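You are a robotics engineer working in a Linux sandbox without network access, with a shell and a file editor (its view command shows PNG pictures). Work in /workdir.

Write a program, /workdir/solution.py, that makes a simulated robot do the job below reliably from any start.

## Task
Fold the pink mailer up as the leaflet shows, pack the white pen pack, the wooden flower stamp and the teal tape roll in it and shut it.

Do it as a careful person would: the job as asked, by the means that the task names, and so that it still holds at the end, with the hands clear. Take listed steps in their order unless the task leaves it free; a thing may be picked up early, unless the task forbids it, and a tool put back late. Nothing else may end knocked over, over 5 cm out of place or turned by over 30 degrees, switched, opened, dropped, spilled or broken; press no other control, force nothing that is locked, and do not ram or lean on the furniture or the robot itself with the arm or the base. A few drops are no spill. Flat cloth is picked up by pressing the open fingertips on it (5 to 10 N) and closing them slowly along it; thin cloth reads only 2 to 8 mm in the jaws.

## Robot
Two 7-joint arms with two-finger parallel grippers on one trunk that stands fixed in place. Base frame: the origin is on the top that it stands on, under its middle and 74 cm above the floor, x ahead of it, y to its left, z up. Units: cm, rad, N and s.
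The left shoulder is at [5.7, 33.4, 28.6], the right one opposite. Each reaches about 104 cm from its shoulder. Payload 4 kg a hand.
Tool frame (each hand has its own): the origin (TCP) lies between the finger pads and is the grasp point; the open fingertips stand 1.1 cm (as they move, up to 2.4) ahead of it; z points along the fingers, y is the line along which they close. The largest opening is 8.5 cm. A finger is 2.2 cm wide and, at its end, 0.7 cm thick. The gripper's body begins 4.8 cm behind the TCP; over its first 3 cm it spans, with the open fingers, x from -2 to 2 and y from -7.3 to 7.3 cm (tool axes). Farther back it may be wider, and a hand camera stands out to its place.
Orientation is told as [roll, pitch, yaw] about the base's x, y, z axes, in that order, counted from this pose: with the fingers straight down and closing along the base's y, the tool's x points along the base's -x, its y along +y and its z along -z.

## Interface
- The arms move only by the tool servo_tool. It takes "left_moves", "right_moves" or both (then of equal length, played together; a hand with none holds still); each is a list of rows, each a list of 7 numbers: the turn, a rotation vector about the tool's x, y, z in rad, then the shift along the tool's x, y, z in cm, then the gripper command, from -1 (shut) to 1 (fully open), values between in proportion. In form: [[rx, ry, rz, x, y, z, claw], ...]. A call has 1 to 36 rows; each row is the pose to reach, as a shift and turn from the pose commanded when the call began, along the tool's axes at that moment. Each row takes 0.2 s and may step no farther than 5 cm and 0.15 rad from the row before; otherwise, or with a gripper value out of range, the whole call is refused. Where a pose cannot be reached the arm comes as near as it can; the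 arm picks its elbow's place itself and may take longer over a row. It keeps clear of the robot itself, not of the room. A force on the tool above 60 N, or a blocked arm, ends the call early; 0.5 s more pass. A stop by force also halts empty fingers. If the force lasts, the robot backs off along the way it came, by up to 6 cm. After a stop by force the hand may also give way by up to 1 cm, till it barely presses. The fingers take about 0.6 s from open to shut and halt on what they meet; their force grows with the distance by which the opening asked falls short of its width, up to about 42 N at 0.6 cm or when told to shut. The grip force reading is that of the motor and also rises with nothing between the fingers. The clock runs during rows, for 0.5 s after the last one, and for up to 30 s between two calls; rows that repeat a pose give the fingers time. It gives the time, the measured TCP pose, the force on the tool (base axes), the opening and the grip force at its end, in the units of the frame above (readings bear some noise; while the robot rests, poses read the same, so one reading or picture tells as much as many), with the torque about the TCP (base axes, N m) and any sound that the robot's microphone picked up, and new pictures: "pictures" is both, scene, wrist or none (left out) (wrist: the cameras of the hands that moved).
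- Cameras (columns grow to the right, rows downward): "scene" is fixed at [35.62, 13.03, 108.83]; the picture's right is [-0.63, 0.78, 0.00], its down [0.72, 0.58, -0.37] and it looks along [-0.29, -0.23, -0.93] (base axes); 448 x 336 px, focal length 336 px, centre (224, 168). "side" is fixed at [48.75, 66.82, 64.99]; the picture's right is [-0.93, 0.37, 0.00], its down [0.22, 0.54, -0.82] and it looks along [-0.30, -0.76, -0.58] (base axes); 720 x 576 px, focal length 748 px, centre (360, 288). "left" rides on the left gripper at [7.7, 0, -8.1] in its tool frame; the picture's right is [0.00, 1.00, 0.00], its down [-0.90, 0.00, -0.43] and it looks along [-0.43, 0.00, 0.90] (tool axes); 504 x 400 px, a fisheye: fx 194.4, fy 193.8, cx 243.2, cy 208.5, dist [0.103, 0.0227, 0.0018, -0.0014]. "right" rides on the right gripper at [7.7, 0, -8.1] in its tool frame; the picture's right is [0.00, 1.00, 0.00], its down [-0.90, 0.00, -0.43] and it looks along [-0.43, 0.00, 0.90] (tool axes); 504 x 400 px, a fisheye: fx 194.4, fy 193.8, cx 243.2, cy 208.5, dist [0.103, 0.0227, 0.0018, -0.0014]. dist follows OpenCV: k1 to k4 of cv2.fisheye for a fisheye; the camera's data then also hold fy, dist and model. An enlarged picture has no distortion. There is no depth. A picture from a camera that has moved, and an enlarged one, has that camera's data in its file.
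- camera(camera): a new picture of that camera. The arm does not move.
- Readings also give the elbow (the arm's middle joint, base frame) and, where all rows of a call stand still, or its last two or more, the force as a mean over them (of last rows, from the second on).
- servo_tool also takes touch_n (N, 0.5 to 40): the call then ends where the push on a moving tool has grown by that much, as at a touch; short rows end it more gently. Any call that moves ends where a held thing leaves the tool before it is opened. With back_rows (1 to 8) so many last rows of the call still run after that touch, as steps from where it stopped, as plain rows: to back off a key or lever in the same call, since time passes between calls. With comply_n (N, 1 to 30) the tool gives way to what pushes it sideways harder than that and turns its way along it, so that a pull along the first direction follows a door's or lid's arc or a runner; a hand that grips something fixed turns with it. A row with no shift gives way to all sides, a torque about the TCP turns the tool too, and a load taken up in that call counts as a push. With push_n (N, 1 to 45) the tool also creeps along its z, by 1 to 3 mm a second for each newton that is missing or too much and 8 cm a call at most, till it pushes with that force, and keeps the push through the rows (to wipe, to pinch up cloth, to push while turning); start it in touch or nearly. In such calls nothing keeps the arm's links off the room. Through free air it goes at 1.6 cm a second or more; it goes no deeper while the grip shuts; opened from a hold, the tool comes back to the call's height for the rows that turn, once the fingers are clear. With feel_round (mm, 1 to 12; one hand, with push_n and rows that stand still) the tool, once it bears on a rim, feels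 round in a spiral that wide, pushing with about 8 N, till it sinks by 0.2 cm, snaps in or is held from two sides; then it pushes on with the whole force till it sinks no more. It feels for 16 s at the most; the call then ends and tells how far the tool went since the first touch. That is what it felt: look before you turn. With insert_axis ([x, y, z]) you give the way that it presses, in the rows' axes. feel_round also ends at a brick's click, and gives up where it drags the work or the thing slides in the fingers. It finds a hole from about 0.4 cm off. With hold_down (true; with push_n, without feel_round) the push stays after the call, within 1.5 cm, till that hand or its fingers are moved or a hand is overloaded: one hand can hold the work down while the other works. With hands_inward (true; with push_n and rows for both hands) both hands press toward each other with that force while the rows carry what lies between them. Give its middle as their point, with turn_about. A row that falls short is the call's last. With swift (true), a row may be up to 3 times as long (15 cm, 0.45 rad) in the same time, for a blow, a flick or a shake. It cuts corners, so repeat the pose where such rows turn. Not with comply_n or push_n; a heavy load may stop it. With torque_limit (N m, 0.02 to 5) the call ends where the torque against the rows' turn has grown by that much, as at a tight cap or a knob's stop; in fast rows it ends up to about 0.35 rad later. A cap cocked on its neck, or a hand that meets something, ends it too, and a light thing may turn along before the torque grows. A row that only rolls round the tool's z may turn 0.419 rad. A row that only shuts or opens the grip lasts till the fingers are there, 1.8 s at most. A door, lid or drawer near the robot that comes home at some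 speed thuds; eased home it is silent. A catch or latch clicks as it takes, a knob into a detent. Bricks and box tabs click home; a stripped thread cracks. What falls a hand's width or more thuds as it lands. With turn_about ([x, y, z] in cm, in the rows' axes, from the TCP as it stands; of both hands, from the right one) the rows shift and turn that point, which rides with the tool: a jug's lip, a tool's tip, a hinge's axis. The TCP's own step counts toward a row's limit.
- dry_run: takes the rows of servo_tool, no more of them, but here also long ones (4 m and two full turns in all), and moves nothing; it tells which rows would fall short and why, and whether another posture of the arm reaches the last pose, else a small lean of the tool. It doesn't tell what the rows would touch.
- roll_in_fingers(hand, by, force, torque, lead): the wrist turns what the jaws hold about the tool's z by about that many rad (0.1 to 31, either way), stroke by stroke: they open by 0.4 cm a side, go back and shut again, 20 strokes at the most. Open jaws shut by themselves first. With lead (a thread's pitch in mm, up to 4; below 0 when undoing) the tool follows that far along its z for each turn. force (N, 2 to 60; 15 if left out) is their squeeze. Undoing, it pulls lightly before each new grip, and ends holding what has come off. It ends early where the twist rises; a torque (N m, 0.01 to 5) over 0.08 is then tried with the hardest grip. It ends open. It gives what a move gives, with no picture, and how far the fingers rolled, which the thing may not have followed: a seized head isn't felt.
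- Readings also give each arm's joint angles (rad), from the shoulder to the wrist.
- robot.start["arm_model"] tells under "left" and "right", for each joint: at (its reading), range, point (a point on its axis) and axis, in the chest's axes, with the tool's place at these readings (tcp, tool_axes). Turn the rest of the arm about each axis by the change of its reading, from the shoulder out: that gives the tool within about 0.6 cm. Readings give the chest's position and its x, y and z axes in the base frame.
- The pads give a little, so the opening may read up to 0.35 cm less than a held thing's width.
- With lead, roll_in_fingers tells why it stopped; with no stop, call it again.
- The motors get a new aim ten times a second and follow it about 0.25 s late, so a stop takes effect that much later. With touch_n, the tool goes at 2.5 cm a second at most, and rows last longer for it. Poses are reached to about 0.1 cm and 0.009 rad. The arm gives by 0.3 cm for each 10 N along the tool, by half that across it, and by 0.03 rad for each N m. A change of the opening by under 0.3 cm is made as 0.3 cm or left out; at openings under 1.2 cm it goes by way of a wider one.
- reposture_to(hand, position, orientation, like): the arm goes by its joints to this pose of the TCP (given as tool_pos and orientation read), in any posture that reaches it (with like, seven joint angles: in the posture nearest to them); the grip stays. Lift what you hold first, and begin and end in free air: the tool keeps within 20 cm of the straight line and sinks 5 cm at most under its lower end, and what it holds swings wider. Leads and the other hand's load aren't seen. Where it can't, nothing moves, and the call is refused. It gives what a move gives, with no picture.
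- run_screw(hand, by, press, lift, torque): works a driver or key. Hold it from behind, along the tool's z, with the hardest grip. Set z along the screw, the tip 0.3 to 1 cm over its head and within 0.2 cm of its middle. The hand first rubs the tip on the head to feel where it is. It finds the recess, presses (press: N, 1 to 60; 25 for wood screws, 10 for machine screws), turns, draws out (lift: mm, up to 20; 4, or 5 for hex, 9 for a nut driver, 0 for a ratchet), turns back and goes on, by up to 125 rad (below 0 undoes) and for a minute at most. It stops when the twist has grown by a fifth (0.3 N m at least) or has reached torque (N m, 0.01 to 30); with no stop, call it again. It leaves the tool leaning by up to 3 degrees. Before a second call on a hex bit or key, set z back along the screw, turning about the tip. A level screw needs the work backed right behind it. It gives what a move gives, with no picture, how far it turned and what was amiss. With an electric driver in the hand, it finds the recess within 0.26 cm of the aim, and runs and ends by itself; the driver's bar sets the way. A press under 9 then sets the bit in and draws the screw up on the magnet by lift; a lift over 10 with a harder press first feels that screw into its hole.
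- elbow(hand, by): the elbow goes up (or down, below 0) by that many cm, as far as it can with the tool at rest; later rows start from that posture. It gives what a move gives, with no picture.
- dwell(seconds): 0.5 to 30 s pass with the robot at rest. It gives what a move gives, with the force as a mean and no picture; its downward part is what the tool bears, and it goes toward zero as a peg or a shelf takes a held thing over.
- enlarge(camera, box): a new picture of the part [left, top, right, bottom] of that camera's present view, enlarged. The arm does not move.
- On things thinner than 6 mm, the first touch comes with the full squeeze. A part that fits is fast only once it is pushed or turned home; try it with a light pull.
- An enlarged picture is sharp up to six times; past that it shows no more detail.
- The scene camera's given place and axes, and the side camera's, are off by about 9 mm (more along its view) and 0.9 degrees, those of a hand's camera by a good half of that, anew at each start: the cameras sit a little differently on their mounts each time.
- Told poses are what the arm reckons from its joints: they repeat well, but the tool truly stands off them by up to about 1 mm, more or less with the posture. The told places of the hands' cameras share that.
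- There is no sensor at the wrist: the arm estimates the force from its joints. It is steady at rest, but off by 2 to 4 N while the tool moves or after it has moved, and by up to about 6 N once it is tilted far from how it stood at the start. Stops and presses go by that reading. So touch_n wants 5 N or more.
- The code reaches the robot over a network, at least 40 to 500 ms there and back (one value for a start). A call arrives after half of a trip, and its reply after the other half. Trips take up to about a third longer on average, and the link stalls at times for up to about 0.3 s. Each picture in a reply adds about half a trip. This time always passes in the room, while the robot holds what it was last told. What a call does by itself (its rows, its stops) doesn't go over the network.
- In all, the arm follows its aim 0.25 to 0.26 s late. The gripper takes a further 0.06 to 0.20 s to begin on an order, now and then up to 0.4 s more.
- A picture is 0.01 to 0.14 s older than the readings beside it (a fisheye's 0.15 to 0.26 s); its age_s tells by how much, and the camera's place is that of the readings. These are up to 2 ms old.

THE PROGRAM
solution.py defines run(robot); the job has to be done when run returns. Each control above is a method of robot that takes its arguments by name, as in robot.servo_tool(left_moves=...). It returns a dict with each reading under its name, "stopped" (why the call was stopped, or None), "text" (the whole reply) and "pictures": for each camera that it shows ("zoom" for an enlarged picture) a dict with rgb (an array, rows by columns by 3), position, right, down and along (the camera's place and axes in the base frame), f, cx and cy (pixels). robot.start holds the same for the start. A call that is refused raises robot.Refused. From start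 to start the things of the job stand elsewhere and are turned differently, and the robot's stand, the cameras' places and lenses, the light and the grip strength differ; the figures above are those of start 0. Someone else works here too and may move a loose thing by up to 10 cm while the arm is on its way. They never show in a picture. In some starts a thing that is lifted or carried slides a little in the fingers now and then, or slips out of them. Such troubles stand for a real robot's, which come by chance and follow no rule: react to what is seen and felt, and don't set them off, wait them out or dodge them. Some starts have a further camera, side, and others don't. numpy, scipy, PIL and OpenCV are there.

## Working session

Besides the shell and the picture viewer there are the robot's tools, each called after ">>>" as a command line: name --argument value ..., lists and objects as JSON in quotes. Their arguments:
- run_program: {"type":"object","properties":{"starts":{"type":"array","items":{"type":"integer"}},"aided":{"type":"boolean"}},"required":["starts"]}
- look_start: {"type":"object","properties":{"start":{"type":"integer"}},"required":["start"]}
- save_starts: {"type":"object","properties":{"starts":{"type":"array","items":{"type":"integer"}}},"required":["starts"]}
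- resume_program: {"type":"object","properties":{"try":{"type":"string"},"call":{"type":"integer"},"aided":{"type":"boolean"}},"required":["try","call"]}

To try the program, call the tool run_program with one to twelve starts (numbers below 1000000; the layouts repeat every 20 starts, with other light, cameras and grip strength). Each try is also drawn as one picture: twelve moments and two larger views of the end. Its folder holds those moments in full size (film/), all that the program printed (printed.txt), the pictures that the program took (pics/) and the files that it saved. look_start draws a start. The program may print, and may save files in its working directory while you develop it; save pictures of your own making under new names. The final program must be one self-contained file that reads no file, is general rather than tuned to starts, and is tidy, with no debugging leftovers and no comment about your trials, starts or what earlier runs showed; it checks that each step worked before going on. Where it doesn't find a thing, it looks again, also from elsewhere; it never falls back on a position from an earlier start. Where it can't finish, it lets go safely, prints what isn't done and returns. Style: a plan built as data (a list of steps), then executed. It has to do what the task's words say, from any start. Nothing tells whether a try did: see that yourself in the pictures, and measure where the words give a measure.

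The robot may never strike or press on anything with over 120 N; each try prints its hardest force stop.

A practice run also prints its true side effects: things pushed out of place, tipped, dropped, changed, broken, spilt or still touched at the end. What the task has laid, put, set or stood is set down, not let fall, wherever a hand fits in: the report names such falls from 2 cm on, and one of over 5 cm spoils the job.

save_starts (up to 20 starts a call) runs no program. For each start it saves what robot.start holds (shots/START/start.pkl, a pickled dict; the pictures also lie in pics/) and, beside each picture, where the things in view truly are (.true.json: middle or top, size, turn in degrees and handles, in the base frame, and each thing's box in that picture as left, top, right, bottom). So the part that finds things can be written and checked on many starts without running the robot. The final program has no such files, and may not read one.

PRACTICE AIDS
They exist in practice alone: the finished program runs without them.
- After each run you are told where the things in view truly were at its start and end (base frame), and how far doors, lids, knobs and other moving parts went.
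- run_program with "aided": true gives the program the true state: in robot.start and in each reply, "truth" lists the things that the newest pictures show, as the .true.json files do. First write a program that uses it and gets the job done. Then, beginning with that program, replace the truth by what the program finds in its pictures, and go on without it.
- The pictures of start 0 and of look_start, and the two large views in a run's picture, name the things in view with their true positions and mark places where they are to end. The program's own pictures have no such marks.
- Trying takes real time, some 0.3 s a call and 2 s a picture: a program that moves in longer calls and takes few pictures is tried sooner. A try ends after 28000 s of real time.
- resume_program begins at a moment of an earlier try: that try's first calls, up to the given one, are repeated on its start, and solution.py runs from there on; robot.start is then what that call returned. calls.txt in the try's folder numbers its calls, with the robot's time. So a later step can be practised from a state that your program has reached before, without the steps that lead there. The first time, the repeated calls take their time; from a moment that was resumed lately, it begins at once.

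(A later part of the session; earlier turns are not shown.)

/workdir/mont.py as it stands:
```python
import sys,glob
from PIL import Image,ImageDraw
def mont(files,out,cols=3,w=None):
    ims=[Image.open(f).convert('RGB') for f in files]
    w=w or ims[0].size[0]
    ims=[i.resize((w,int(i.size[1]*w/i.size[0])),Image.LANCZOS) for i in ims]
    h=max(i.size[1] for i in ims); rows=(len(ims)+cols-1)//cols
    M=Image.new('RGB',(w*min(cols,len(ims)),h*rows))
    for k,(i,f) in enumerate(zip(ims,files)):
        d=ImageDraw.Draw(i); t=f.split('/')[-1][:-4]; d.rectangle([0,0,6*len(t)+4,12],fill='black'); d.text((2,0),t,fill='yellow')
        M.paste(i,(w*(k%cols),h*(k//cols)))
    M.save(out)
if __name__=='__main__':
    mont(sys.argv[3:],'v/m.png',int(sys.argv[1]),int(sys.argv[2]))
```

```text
truly, at the end (base frame, cm): pink mailer middle [26.0, -7.8, 0.2], turned 104.0 degrees; white pen pack middle [27.8, -7.4, 1.2], turned 14.0 degrees; pink mailer inside top [25.7, -7.9, 0.3], turned 104.0 degrees; wooden flower stamp middle [22.3, -5.4, 1.2], turned -167.0 degrees; teal tape roll middle [24.1, -11.9, 1.1], turned 36.0 degrees; pink mailer right wall top middle [23.9, 0.9, 7.5], turned to 88.0 degrees (shut 90.0, open 0.0); pink mailer right front ear middle [26.7, 1.6, 3.7], turned to 89.5 degrees (shut 90.0, open 0.0); pink mailer right lid wing middle [23.8, 0.1, 4.6], turned to 89.2 degrees (shut 90.0, open 0.0); pink mailer right outer wall middle [23.8, 1.2, 3.8], turned to 89.6 degrees (shut 90.0, open 0.0); pink mailer right inner wall middle [24.0, 0.5, 3.9], turned to 91.4 degrees (shut 90.0, open 0.0); pink mailer right back ear middle [21.2, 0.2, 3.6], turned to 89.5 degrees (shut 90.0, open 0.0); pink mailer left wall top middle [28.2, -16.6, 7.4],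 turned to 91.5 degrees (shut 90.0, open 0.0); pink mailer lid middle [26.0, -7.8, 7.3], turned to 91.3 degrees (shut 90.0, open 0.0); pink mailer front wall middle [31.1, -6.6, 3.8], turned to 89.3 degrees (shut 90.0, open 0.0); pink mailer tuck flap middle [30.8, -6.7, 3.7], turned to 88.4 degrees (shut 90.0, open 0.0); pink mailer left front ear middle [31.0, -15.9, 3.7], turned to 89.8 degrees (shut 90.0, open 0.0)
truly, parts that move: pink mailer right inner wall turns from 90 (shut) to 0 (open) degrees: 0 at the start, 0 to 109.6 on the way, 91.4 at the end; pink mailer right wall top turns from 90 (shut) to 0 (open) degrees: 0 at the start, 0 to 96.9 on the way, 88 at the end; pink mailer right front ear turns from 90 (shut) to 0 (open) degrees: -0 at the start, -0 to 158.1 on the way, 89.5 at the end; pink mailer right outer wall turns from 90 (shut) to 0 (open) degrees: -0 at the start, -0 to 90.4 on the way, 89.6 at the end; pink mailer right back ear turns from 90 (shut) to 0 (open) degrees: 0 at the start, -35.4 to 156.5 on the way, 89.5 at the end; pink mailer front wall turns from 90 (shut) to 0 (open) degrees: -0 at the start, -6.9 to 90.6 on the way, 89.3 at the end; pink mailer back wall turns from 90 (shut) to 0 (open) degrees: -0 at the start, -0 to 149 on the way, 91 at the end; pink mailer right lid wing turns from 90 (shut) to 0 (open) degrees: 0 at the start, 0 to 154.4 on the way, 89.2 at the end
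The mailer is folded, packed and shut.

start 17336: the program ran to its end; ended at 665 s after 471 calls; force stops 0; side effects: none; picture: runs/075_start17336/film.png
truly, at the start (base frame, cm): pink mailer middle [21.1, -22.3, 0.2], turned 106.0 degrees; white pen pack middle [8.0, 18.4, 1.8], turned 89.0 degrees; pink mailer inside top [20.7, -22.4, 0.3], turned 106.0 degrees; wooden flower stamp middle [20.8, 16.1, 1.8], turned 179.0 degrees; teal tape roll middle [28.6, 19.4, 1.7], turned 89.0 degrees; pink mailer right front ear middle [26.2, -9.1, 0.2], turned to -0.0 degrees (shut 90.0, open 0.0); pink mailer left front ear middle [32.6, -30.7, 0.2], turned to -0.0 degrees (shut 90.0, open 0.0); pink mailer front wall middle [29.5, -19.8, 0.2], turned to -0.0 degrees (shut 90.0, open 0.0); order board middle [16.0, 18.2, 0.5], turned 89.0 degrees; pink mailer right inner wall middle [15.2, -2.3, 0.2], turned to 0.0 degrees (shut 90.0, open 0.0); pink mailer right wall top middle [16.3, -6.0, 0.2], turned to 0.0 degrees (shut 90.0, open 0.0); pink mailer left outer wall middle [24.8, -34.8, 0.2], turned to -0.0 degrees (shut 90.0, open 0.0); pink mailer left wall top middle [25.9, -38.6, 0.2], turned to 0.0 degrees (shut 90.0, open 0.0); pink mailer right outer wall middle [17.4, -9.8, 0.2], turned to -0.0 degrees (shut 90.0, open 0.0); pink mailer left inner wall middle [27.0, -42.3, 0.2], turned to 0.0 degrees (shut 90.0, open 0.0)
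truly, at the end (base frame, cm): pink mailer middle [26.0, -7.7, 0.2], turned 104.0 degrees; white pen pack middle [27.9, -7.4, 1.2], turned 14.0 degrees; pink mailer inside top [25.6, -7.8, 0.3], turned 104.0 degrees; wooden flower stamp middle [22.6, -5.1, 1.2], turned -166.0 degrees; teal tape roll middle [24.1, -11.8, 1.1], turned 81.0 degrees; pink mailer right wall top middle [23.9, 1.1, 7.5], turned to 86.3 degrees (shut 90.0, open 0.0); pink mailer right front ear middle [26.7, 1.7, 3.7], turned to 89.5 degrees (shut 90.0, open 0.0); pink mailer right lid wing middle [23.8, 0.3, 4.6], turned to 89.2 degrees (shut 90.0, open 0.0); pink mailer right outer wall middle [23.8, 1.4, 3.8], turned to 89.6 degrees (shut 90.0, open 0.0); pink mailer right inner wall middle [23.9, 0.7, 3.9], turned to 93.1 degrees (shut 90.0, open 0.0); pink mailer right back ear middle [21.1, 0.4, 3.6], turned to 89.5 degrees (shut 90.0, open 0.0); pink mailer lid middle [26.0, -7.7, 7.3], turned to 90.8 degrees (shut 90.0, open 0.0); pink mailer left wall top middle [28.2, -16.5, 7.4], turned to 94.0 degrees (shut 90.0, open 0.0); pink mailer front wall middle [31.0, -6.5, 3.8], turned to 89.4 degrees (shut 90.0, open 0.0); pink mailer tuck flap middle [30.8, -6.5, 3.9], turned to 88.9 degrees (shut 90.0, open 0.0); pink mailer left front ear middle [31.0, -15.8, 3.7], turned to 89.5 degrees (shut 90.0, open 0.0)
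truly, parts that move: pink mailer right front ear turns from 90 (shut) to 0 (open) degrees: -0 at the start, -0 to 159.5 on the way, 89.5 at the end; pink mailer left front ear turns from 90 (shut) to 0 (open) degrees: -0 at the start, -0.1 to 156.6 on the way, 89.5 at the end; pink mailer front wall turns from 90 (shut) to 0 (open) degrees: -0 at the start, -7.1 to 90.5 on the way, 89.4 at the end; pink mailer right inner wall turns from 90 (shut) to 0 (open) degrees: 0 at the start, 0 to 109.3 on the way, 93.1 at the end; pink mailer right wall top turns from 90 (shut) to 0 (open) degrees: 0 at the start, 0 to 95.6 on the way, 86.3 at the end; pink mailer left outer wall turns from 90 (shut) to 0 (open) degrees: -0 at the start, -0 to 90.4 on the way, 89.6 at the end; pink mailer left wall top turns from 90 (shut) to 0 (open) degrees: 0 at the start, 0 to 98.9 on the way, 94 at the end; pink mailer right outer wall turns from 90 (shut) to 0 (open) degrees: -0 at the start, -0 to 90.4 on the way, 89.6 at the end
The mailer is folded, packed and shut.

start 18357: the program ran to its end; ended at 629 s after 474 calls; force stops 0; side effects: none; picture: runs/075_start18357/film.png
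truly, at the start (base frame, cm): pink mailer middle [24.4, -18.8, 0.2], turned 120.0 degrees; white pen pack middle [7.4, 19.0, 1.8], turned 85.0 degrees; pink mailer inside top [24.0, -19.0, 0.3], turned 120.0 degrees; wooden flower stamp middle [19.9, 15.8, 1.8], turned 175.0 degrees; teal tape roll middle [27.9, 18.6, 1.7], turned 85.0 degrees; pink mailer left front ear middle [37.5, -24.2, 0.2], turned to -0.0 degrees (shut 90.0, open 0.0); pink mailer left wall top middle [32.8, -33.5, 0.2], turned to 0.0 degrees (shut 90.0, open 0.0); pink mailer left inner wall middle [34.7, -36.9, 0.2], turned to 0.0 degrees (shut 90.0, open 0.0); pink mailer left outer wall middle [30.8, -30.0, 0.2], turned to -0.0 degrees (shut 90.0, open 0.0); pink mailer front wall middle [32.0, -14.4, 0.2], turned to -0.0 degrees (shut 90.0, open 0.0); order board middle [15.4, 18.3, 0.5], turned 85.0 degrees; pink mailer right front ear middle [26.3, -4.7, 0.2], turned to -0.0 degrees (shut 90.0, open 0.0); pink mailer left back ear middle [22.5, -32.8, 0.2], turned to 0.0 degrees (shut 90.0, open 0.0); pink mailer right inner wall middle [14.0, -0.7, 0.2], turned to 0.0 degrees (shut 90.0, open 0.0); pink mailer right wall top middle [15.9, -4.0, 0.2], turned to 0.0 degrees (shut 90.0, open 0.0); pink mailer back wall middle [16.7, -23.1, 0.2], turned to -0.0 degrees (shut 90.0, open 0.0)
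truly, at the end (base frame, cm): pink mailer middle [26.1, -7.9, 0.2], turned 104.0 degrees; white pen pack middle [28.0, -7.7, 1.2], turned -166.0 degrees; pink mailer inside top [25.7, -8.0, 0.3], turned 104.0 degrees; wooden flower stamp middle [22.6, -5.5, 1.2], turned -165.0 degrees; teal tape roll middle [24.3, -12.0, 1.1], turned 82.0 degrees; pink mailer right wall top middle [23.9, 0.8, 7.5], turned to 84.9 degrees (shut 90.0, open 0.0); pink mailer right front ear middle [26.7, 1.5, 3.7], turned to 89.5 degrees (shut 90.0, open 0.0); pink mailer right lid wing middle [23.9, 0.0, 4.6], turned to 89.2 degrees (shut 90.0, open 0.0); pink mailer right outer wall middle [23.8, 1.1, 3.8], turned to 89.6 degrees (shut 90.0, open 0.0); pink mailer right inner wall middle [24.0, 0.4, 4.0], turned to 94.5 degrees (shut 90.0, open 0.0); pink mailer right back ear middle [21.2, 0.1, 3.6], turned to 89.5 degrees (shut 90.0, open 0.0); pink mailer left wall top middle [28.3, -16.7, 7.4], turned to 91.9 degrees (shut 90.0, open 0.0); pink mailer lid middle [26.0, -7.9, 7.3], turned to 90.7 degrees (shut 90.0, open 0.0); pink mailer front wall middle [31.1, -6.7, 3.8], turned to 89.3 degrees (shut 90.0, open 0.0); pink mailer tuck flap middle [30.8, -6.8, 3.9], turned to 89.0 degrees (shut 90.0, open 0.0); pink mailer left front ear middle [31.1, -16.0, 3.7], turned to 89.7 degrees (shut 90.0, open 0.0)
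truly, parts that move: pink mailer left front ear turns from 90 (shut) to 0 (open) degrees: -0 at the start, -0.1 to 156.9 on the way, 89.7 at the end; pink mailer left wall top turns from 90 (shut) to 0 (open) degrees: 0 at the start, 0 to 99.2 on the way, 91.9 at the end; pink mailer left inner wall turns from 90 (shut) to 0 (open) degrees: 0 at the start, 0 to 110 on the way, 87.5 at the end; pink mailer left outer wall turns from 90 (shut) to 0 (open) degrees: -0 at the start, -0 to 90.4 on the way, 89.6 at the end; pink mailer front wall turns from 90 (shut) to 0 (open) degrees: -0 at the start, -6.5 to 90.6 on the way, 89.3 at the end; pink mailer right front ear turns from 90 (shut) to 0 (open) degrees: -0 at the start, -0 to 160.7 on the way, 89.5 at the end; pink mailer left back ear turns from 90 (shut) to 0 (open) degrees: 0 at the start, -29.2 to 162.4 on the way, 89.7 at the end; pink mailer right inner wall turns from 90 (shut) to 0 (open) degrees: 0 at the start, 0 to 110.3 on the way, 94.5 at the end
The mailer is folded, packed and shut.

start 19378: the program ran to its end; ended at 769 s after 473 calls; force stops 0; side effects: none; picture: runs/075_start19378/film.png
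truly, at the start (base frame, cm): pink mailer middle [19.2, -3.5, 0.2], turned 39.0 degrees; white pen pack middle [54.0, 21.0, 1.8], turned -121.0 degrees; pink mailer inside top [18.9, -3.2, 0.3], turned 39.0 degrees; wooden flower stamp middle [44.1, 29.3, 1.8], turned -31.0 degrees; teal tape roll middle [35.7, 30.3, 1.7], turned -121.0 degrees; pink mailer right front ear middle [33.4, -3.1, 0.2], turned to -0.0 degrees (shut 90.0, open 0.0); yellow t-shirt middle [26.4, 45.8, 2.2], its own corners (two of the hem, then the upper outer ends) [[31.6, 43.9, 0.3], [25.7, 45.6, 0.2], [28.4, 52.4, 0.1], [21.4, 34.5, 0.1]], the middle of its top edge [20.7, 46.5, 0.2], 22% lying open; pink mailer right wall top middle [32.4, 7.2, 0.2], turned to 0.0 degrees (shut 90.0, open 0.0); pink mailer right outer wall middle [29.3, 4.7, 0.2], turned to -0.0 degrees (shut 90.0, open 0.0); order board middle [47.2, 25.1, 0.5], turned -121.0 degrees; pink mailer right inner wall middle [35.4, 9.7, 0.2], turned to 0.0 degrees (shut 90.0, open 0.0); pink mailer front wall middle [24.7, -10.3, 0.2], turned to -0.0 degrees (shut 90.0, open 0.0); pink mailer right back ear middle [22.5, 10.3, 0.2], turned to 0.0 degrees (shut 90.0, open 0.0); pink mailer back wall middle [13.6, 3.4, 0.2], turned to -0.0 degrees (shut 90.0, open 0.0); pink mailer left front ear middle [15.9, -17.3, 0.2], turned to -0.0 degrees (shut 90.0, open 0.0); pink mailer right lid wing middle [16.7, 16.9, 0.2], turned to 0.0 degrees (shut 90.0, open 0.0)
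truly, at the end (base frame, cm): pink mailer middle [26.0, -7.9, 0.2], turned 104.0 degrees; white pen pack middle [27.9, -7.4, 1.2], turned -167.0 degrees; pink mailer inside top [25.6, -8.0, 0.3], turned 104.0 degrees; wooden flower stamp middle [22.5, -5.4, 1.2], turned 14.0 degrees; teal tape roll middle [24.2, -12.0, 1.1], turned -150.0 degrees; pink mailer right wall top middle [23.9, 0.9, 7.5], turned to 87.6 degrees (shut 90.0, open 0.0); pink mailer right front ear middle [26.7, 1.5, 3.7], turned to 89.5 degrees (shut 90.0, open 0.0); pink mailer right lid wing middle [23.9, 0.1, 4.6], turned to 89.2 degrees (shut 90.0, open 0.0); pink mailer right outer wall middle [23.8, 1.2, 3.8], turned to 89.6 degrees (shut 90.0, open 0.0); pink mailer right inner wall middle [24.0, 0.5, 3.9], turned to 91.8 degrees (shut 90.0, open 0.0); pink mailer right back ear middle [21.2, 0.2, 3.6], turned to 89.5 degrees (shut 90.0, open 0.0); pink mailer left wall top middle [28.2, -16.7, 7.4], turned to 93.4 degrees (shut 90.0, open 0.0); pink mailer lid middle [26.0, -7.9, 7.3], turned to 90.6 degrees (shut 90.0, open 0.0); pink mailer tuck flap middle [30.8, -6.7, 3.9], turned to 89.1 degrees (shut 90.0, open 0.0); pink mailer front wall middle [31.1, -6.7, 3.8], turned to 89.3 degrees (shut 90.0, open 0.0); pink mailer left front ear middle [31.0, -15.9, 3.7], turned to 89.7 degrees (shut 90.0, open 0.0)
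truly, parts that move: pink mailer right front ear turns from 90 (shut) to 0 (open) degrees: -0 at the start, -0 to 159.1 on the way, 89.5 at the end; pink mailer right wall top turns from 90 (shut) to 0 (open) degrees: 0 at the start, -0.1 to 97.9 on the way, 87.6 at the end; pink mailer right outer wall turns from 90 (shut) to 0 (open) degrees: -0 at the start, -0.1 to 90.4 on the way, 89.6 at the end; pink mailer right inner wall turns from 90 (shut) to 0 (open) degrees: 0 at the start, 0 to 110.1 on the way, 91.8 at the end; pink mailer front wall turns from 90 (shut) to 0 (open) degrees: -0 at the start, -7 to 90.4 on the way, 89.3 at the end; pink mailer right back ear turns from 90 (shut) to 0 (open) degrees: 0 at the start, -33.3 to 155.3 on the way, 89.5 at the end; pink mailer back wall turns from 90 (shut) to 0 (open) degrees: -0 at the start, -0 to 148.5 on the way, 91 at the end; pink mailer left front ear turns from 90 (shut) to 0 (open) degrees: -0 at the start, -0.1 to 158.4 on the way, 89.7 at the end
The mailer is folded, packed and shut.

start 20399: the program ran to its end; ended at 564 s after 466 calls; force stops 0; side effects: none; picture: runs/075_start20399/film.png
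truly, at the start (base frame, cm): pink mailer middle [21.8, -19.2, 0.2], turned 99.0 degrees; white pen pack middle [7.5, 14.8, 1.8], turned 89.0 degrees; pink mailer inside top [21.4, -19.2, 0.3], turned 99.0 degrees; wooden flower stamp middle [20.2, 12.6, 1.8], turned 179.0 degrees; teal tape roll middle [28.0, 15.9, 1.7], turned 89.0 degrees; pink mailer left front ear middle [32.1, -28.9, 0.2], turned to -0.0 degrees (shut 90.0, open 0.0); pink mailer front wall middle [30.4, -17.8, 0.2], turned to -0.0 degrees (shut 90.0, open 0.0); pink mailer left outer wall middle [23.9, -32.0, 0.2], turned to -0.0 degrees (shut 90.0, open 0.0); pink mailer right front ear middle [28.5, -6.7, 0.2], turned to -0.0 degrees (shut 90.0, open 0.0); pink mailer left wall top middle [24.5, -35.9, 0.2], turned to 0.0 degrees (shut 90.0, open 0.0); pink mailer left inner wall middle [25.1, -39.8, 0.2], turned to 0.0 degrees (shut 90.0, open 0.0); pink mailer right inner wall middle [18.5, 1.4, 0.2], turned to 0.0 degrees (shut 90.0, open 0.0); order board middle [15.5, 14.7, 0.5], turned 89.0 degrees; pink mailer right wall top middle [19.1, -2.4, 0.2], turned to 0.0 degrees (shut 90.0, open 0.0); pink mailer right outer wall middle [19.7, -6.3, 0.2], turned to -0.0 degrees (shut 90.0, open 0.0)
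truly, at the end (base frame, cm): pink mailer middle [26.1, -7.8, 0.2], turned 103.0 degrees; white pen pack middle [27.8, -7.5, 1.2], turned -167.0 degrees; pink mailer inside top [25.7, -7.9, 0.3], turned 103.0 degrees; wooden flower stamp middle [22.8, -5.2, 1.2], turned -167.0 degrees; teal tape roll middle [24.2, -11.9, 1.1], turned 86.0 degrees; pink mailer right wall top middle [24.0, 1.0, 7.5], turned to 86.4 degrees (shut 90.0, open 0.0); pink mailer right front ear middle [26.8, 1.6, 3.7], turned to 89.5 degrees (shut 90.0, open 0.0); pink mailer right lid wing middle [23.9, 0.1, 4.6], turned to 89.2 degrees (shut 90.0, open 0.0); pink mailer right outer wall middle [23.9, 1.3, 3.8], turned to 89.6 degrees (shut 90.0, open 0.0); pink mailer right inner wall middle [24.1, 0.6, 3.9], turned to 93.0 degrees (shut 90.0, open 0.0); pink mailer right back ear middle [21.2, 0.3, 3.6], turned to 89.5 degrees (shut 90.0, open 0.0); pink mailer lid middle [26.0, -7.8, 7.3], turned to 90.8 degrees (shut 90.0, open 0.0); pink mailer left wall top middle [28.1, -16.6, 7.4], turned to 94.3 degrees (shut 90.0, open 0.0); pink mailer front wall middle [31.1, -6.6, 3.8], turned to 89.3 degrees (shut 90.0, open 0.0); pink mailer tuck flap middle [30.8, -6.7, 3.8], turned to 88.9 degrees (shut 90.0, open 0.0); pink mailer left front ear middle [31.0, -15.9, 3.7], turned to 89.5 degrees (shut 90.0, open 0.0)
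truly, parts that move: pink mailer left front ear turns from 90 (shut) to 0 (open) degrees: -0 at the start, -0.1 to 157 on the way, 89.5 at the end; pink mailer front wall turns from 90 (shut) to 0 (open) degrees: -0 at the start, -6.8 to 90.6 on the way, 89.3 at the end; pink mailer left outer wall turns from 90 (shut) to 0 (open) degrees: -0 at the start, -0 to 90.4 on the way, 89.7 at the end; pink mailer right front ear turns from 90 (shut) to 0 (open) degrees: -0 at the start, -0 to 154.2 on the way, 89.5 at the end; pink mailer left wall top turns from 90 (shut) to 0 (open) degrees: 0 at the start, 0 to 99.1 on the way, 94.3 at the end; pink mailer left inner wall turns from 90 (shut) to 0 (open) degrees: 0 at the start, 0 to 109.4 on the way, 85.2 at the end; pink mailer right inner wall turns from 90 (shut) to 0 (open) degrees: 0 at the start, 0 to 109.7 on the way, 93 at the end; pink mailer right wall top turns from 90 (shut) to 0 (open) degrees: 0 at the start, 0 to 93.1 on the way, 86.4 at the end
The mailer is folded, packed and shut.
```

View /workdir/runs/075_start11210/film.png

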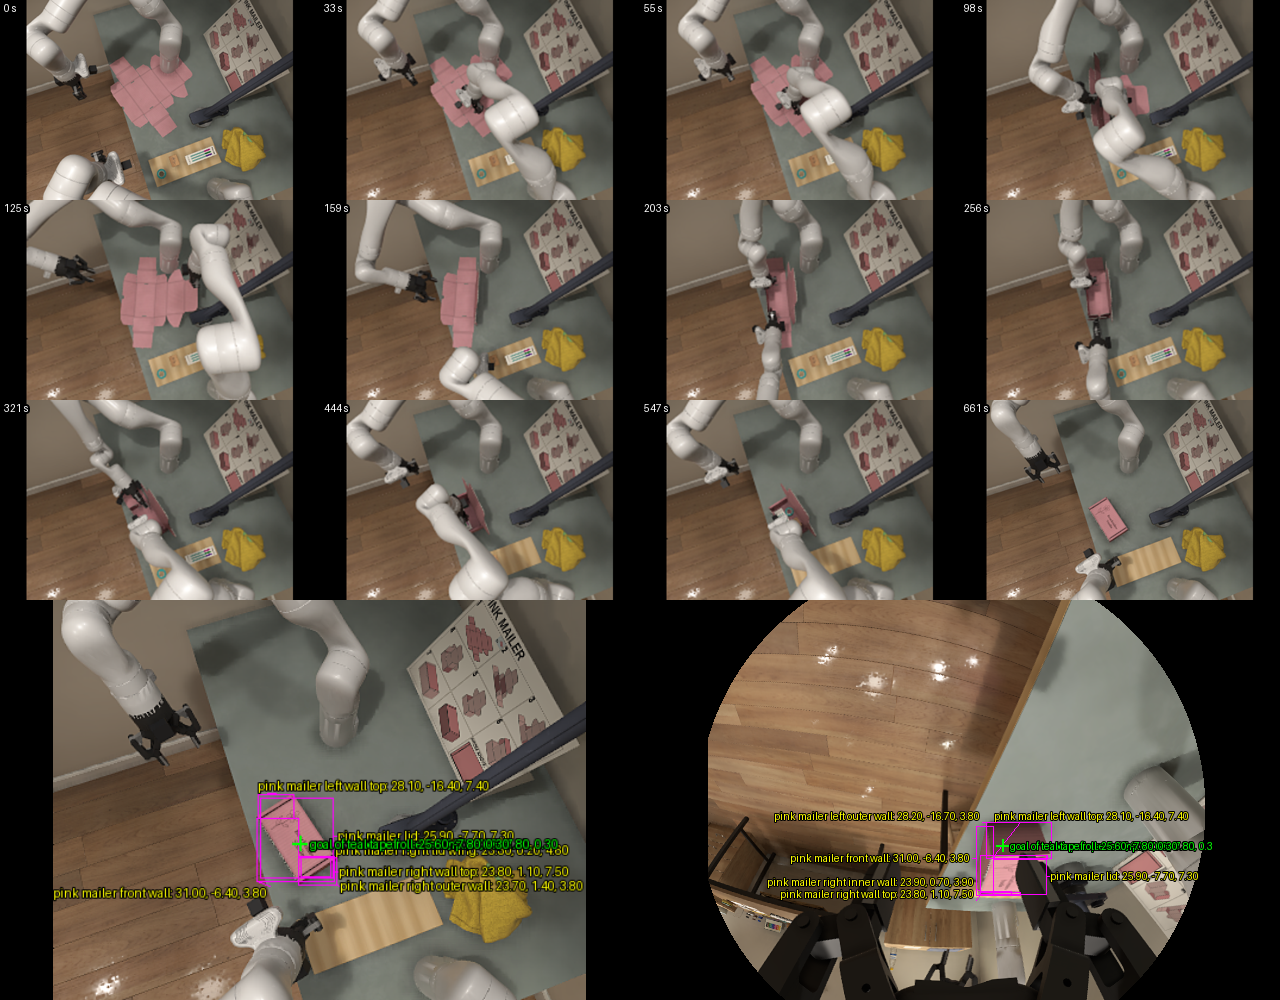

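```bash
cd /workdir && ls runs/075_start11210 runs/075_start11210/film && ls runs/075_start11210/pics | grep png | tail -60 | tr '\n' ' '; for d in runs/075_*; do echo "$d: $(cat $d/printed.txt | tr '\n' '|')"; done
```

```text
runs/075_start11210:
calls.txt
film
film.png
pics
printed.txt
solution.py

runs/075_start11210/film:
00_0s.png
01_33s.png
02_55s.png
03_98s.png
04_125s.png
05_159s.png
06_203s.png
07_256s.png
08_321s.png
09_444s.png
10_547s.png
11_661s.png
401_left.png 406_left.png 408_zoom.png 409_zoom.png 410_left.png 411_right.png 416_zoom.png 417_zoom.png 418_left.png 419_right.png 420_left.png 425_zoom.png 426_zoom.png 427_left.png 428_right.png 429_left.png 433_zoom.png 434_zoom.png 435_left.png 436_right.png 442_zoom.png 443_zoom.png 444_left.png 445_right.png 446_zoom.png 447_zoom.png 448_left.png 449_right.png 456_zoom.png 457_zoom.png 458_left.png 459_right.png 468_zoom.png 469_zoom.png 470_left.png 471_right.png 474_zoom.png 475_zoom.png 476_left.png 477_right.png 478_zoom.png 479_zoom.png 480_left.png 481_right.png 487_zoom.png 488_zoom.png 489_left.png 490_right.png 499_zoom.png 500_zoom.png 501_left.png 502_right.png 515_zoom.png 516_zoom.png 517_left.png 518_right.png 519_zoom.png 520_zoom.png 521_left.png 522_right.png runs/075_start11210: The mailer is folded, packed and shut.|
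runs/075_start12231: The mailer is folded, packed and shut.|
runs/075_start13252: The mailer is folded, packed and shut.|
runs/075_start14273: The mailer is folded, packed and shut.|
runs/075_start15294: The mailer is folded, packed and shut.|
runs/075_start16315: The mailer is folded, packed and shut.|
runs/075_start17336: The mailer is folded, packed and shut.|
runs/075_start18357: The mailer is folded, packed and shut.|
runs/075_start19378: The mailer is folded, packed and shut.|
runs/075_start20399: The mailer is folded, packed and shut.|
```

```bash
cd /workdir && P=runs/075_start11210/pics && python3 mont.py 3 480 $P/420_left.png $P/427_left.png $P/429_left.png $P/446_zoom.png $P/478_zoom.png $P/519_zoom.png
```

```text
(no output)
```

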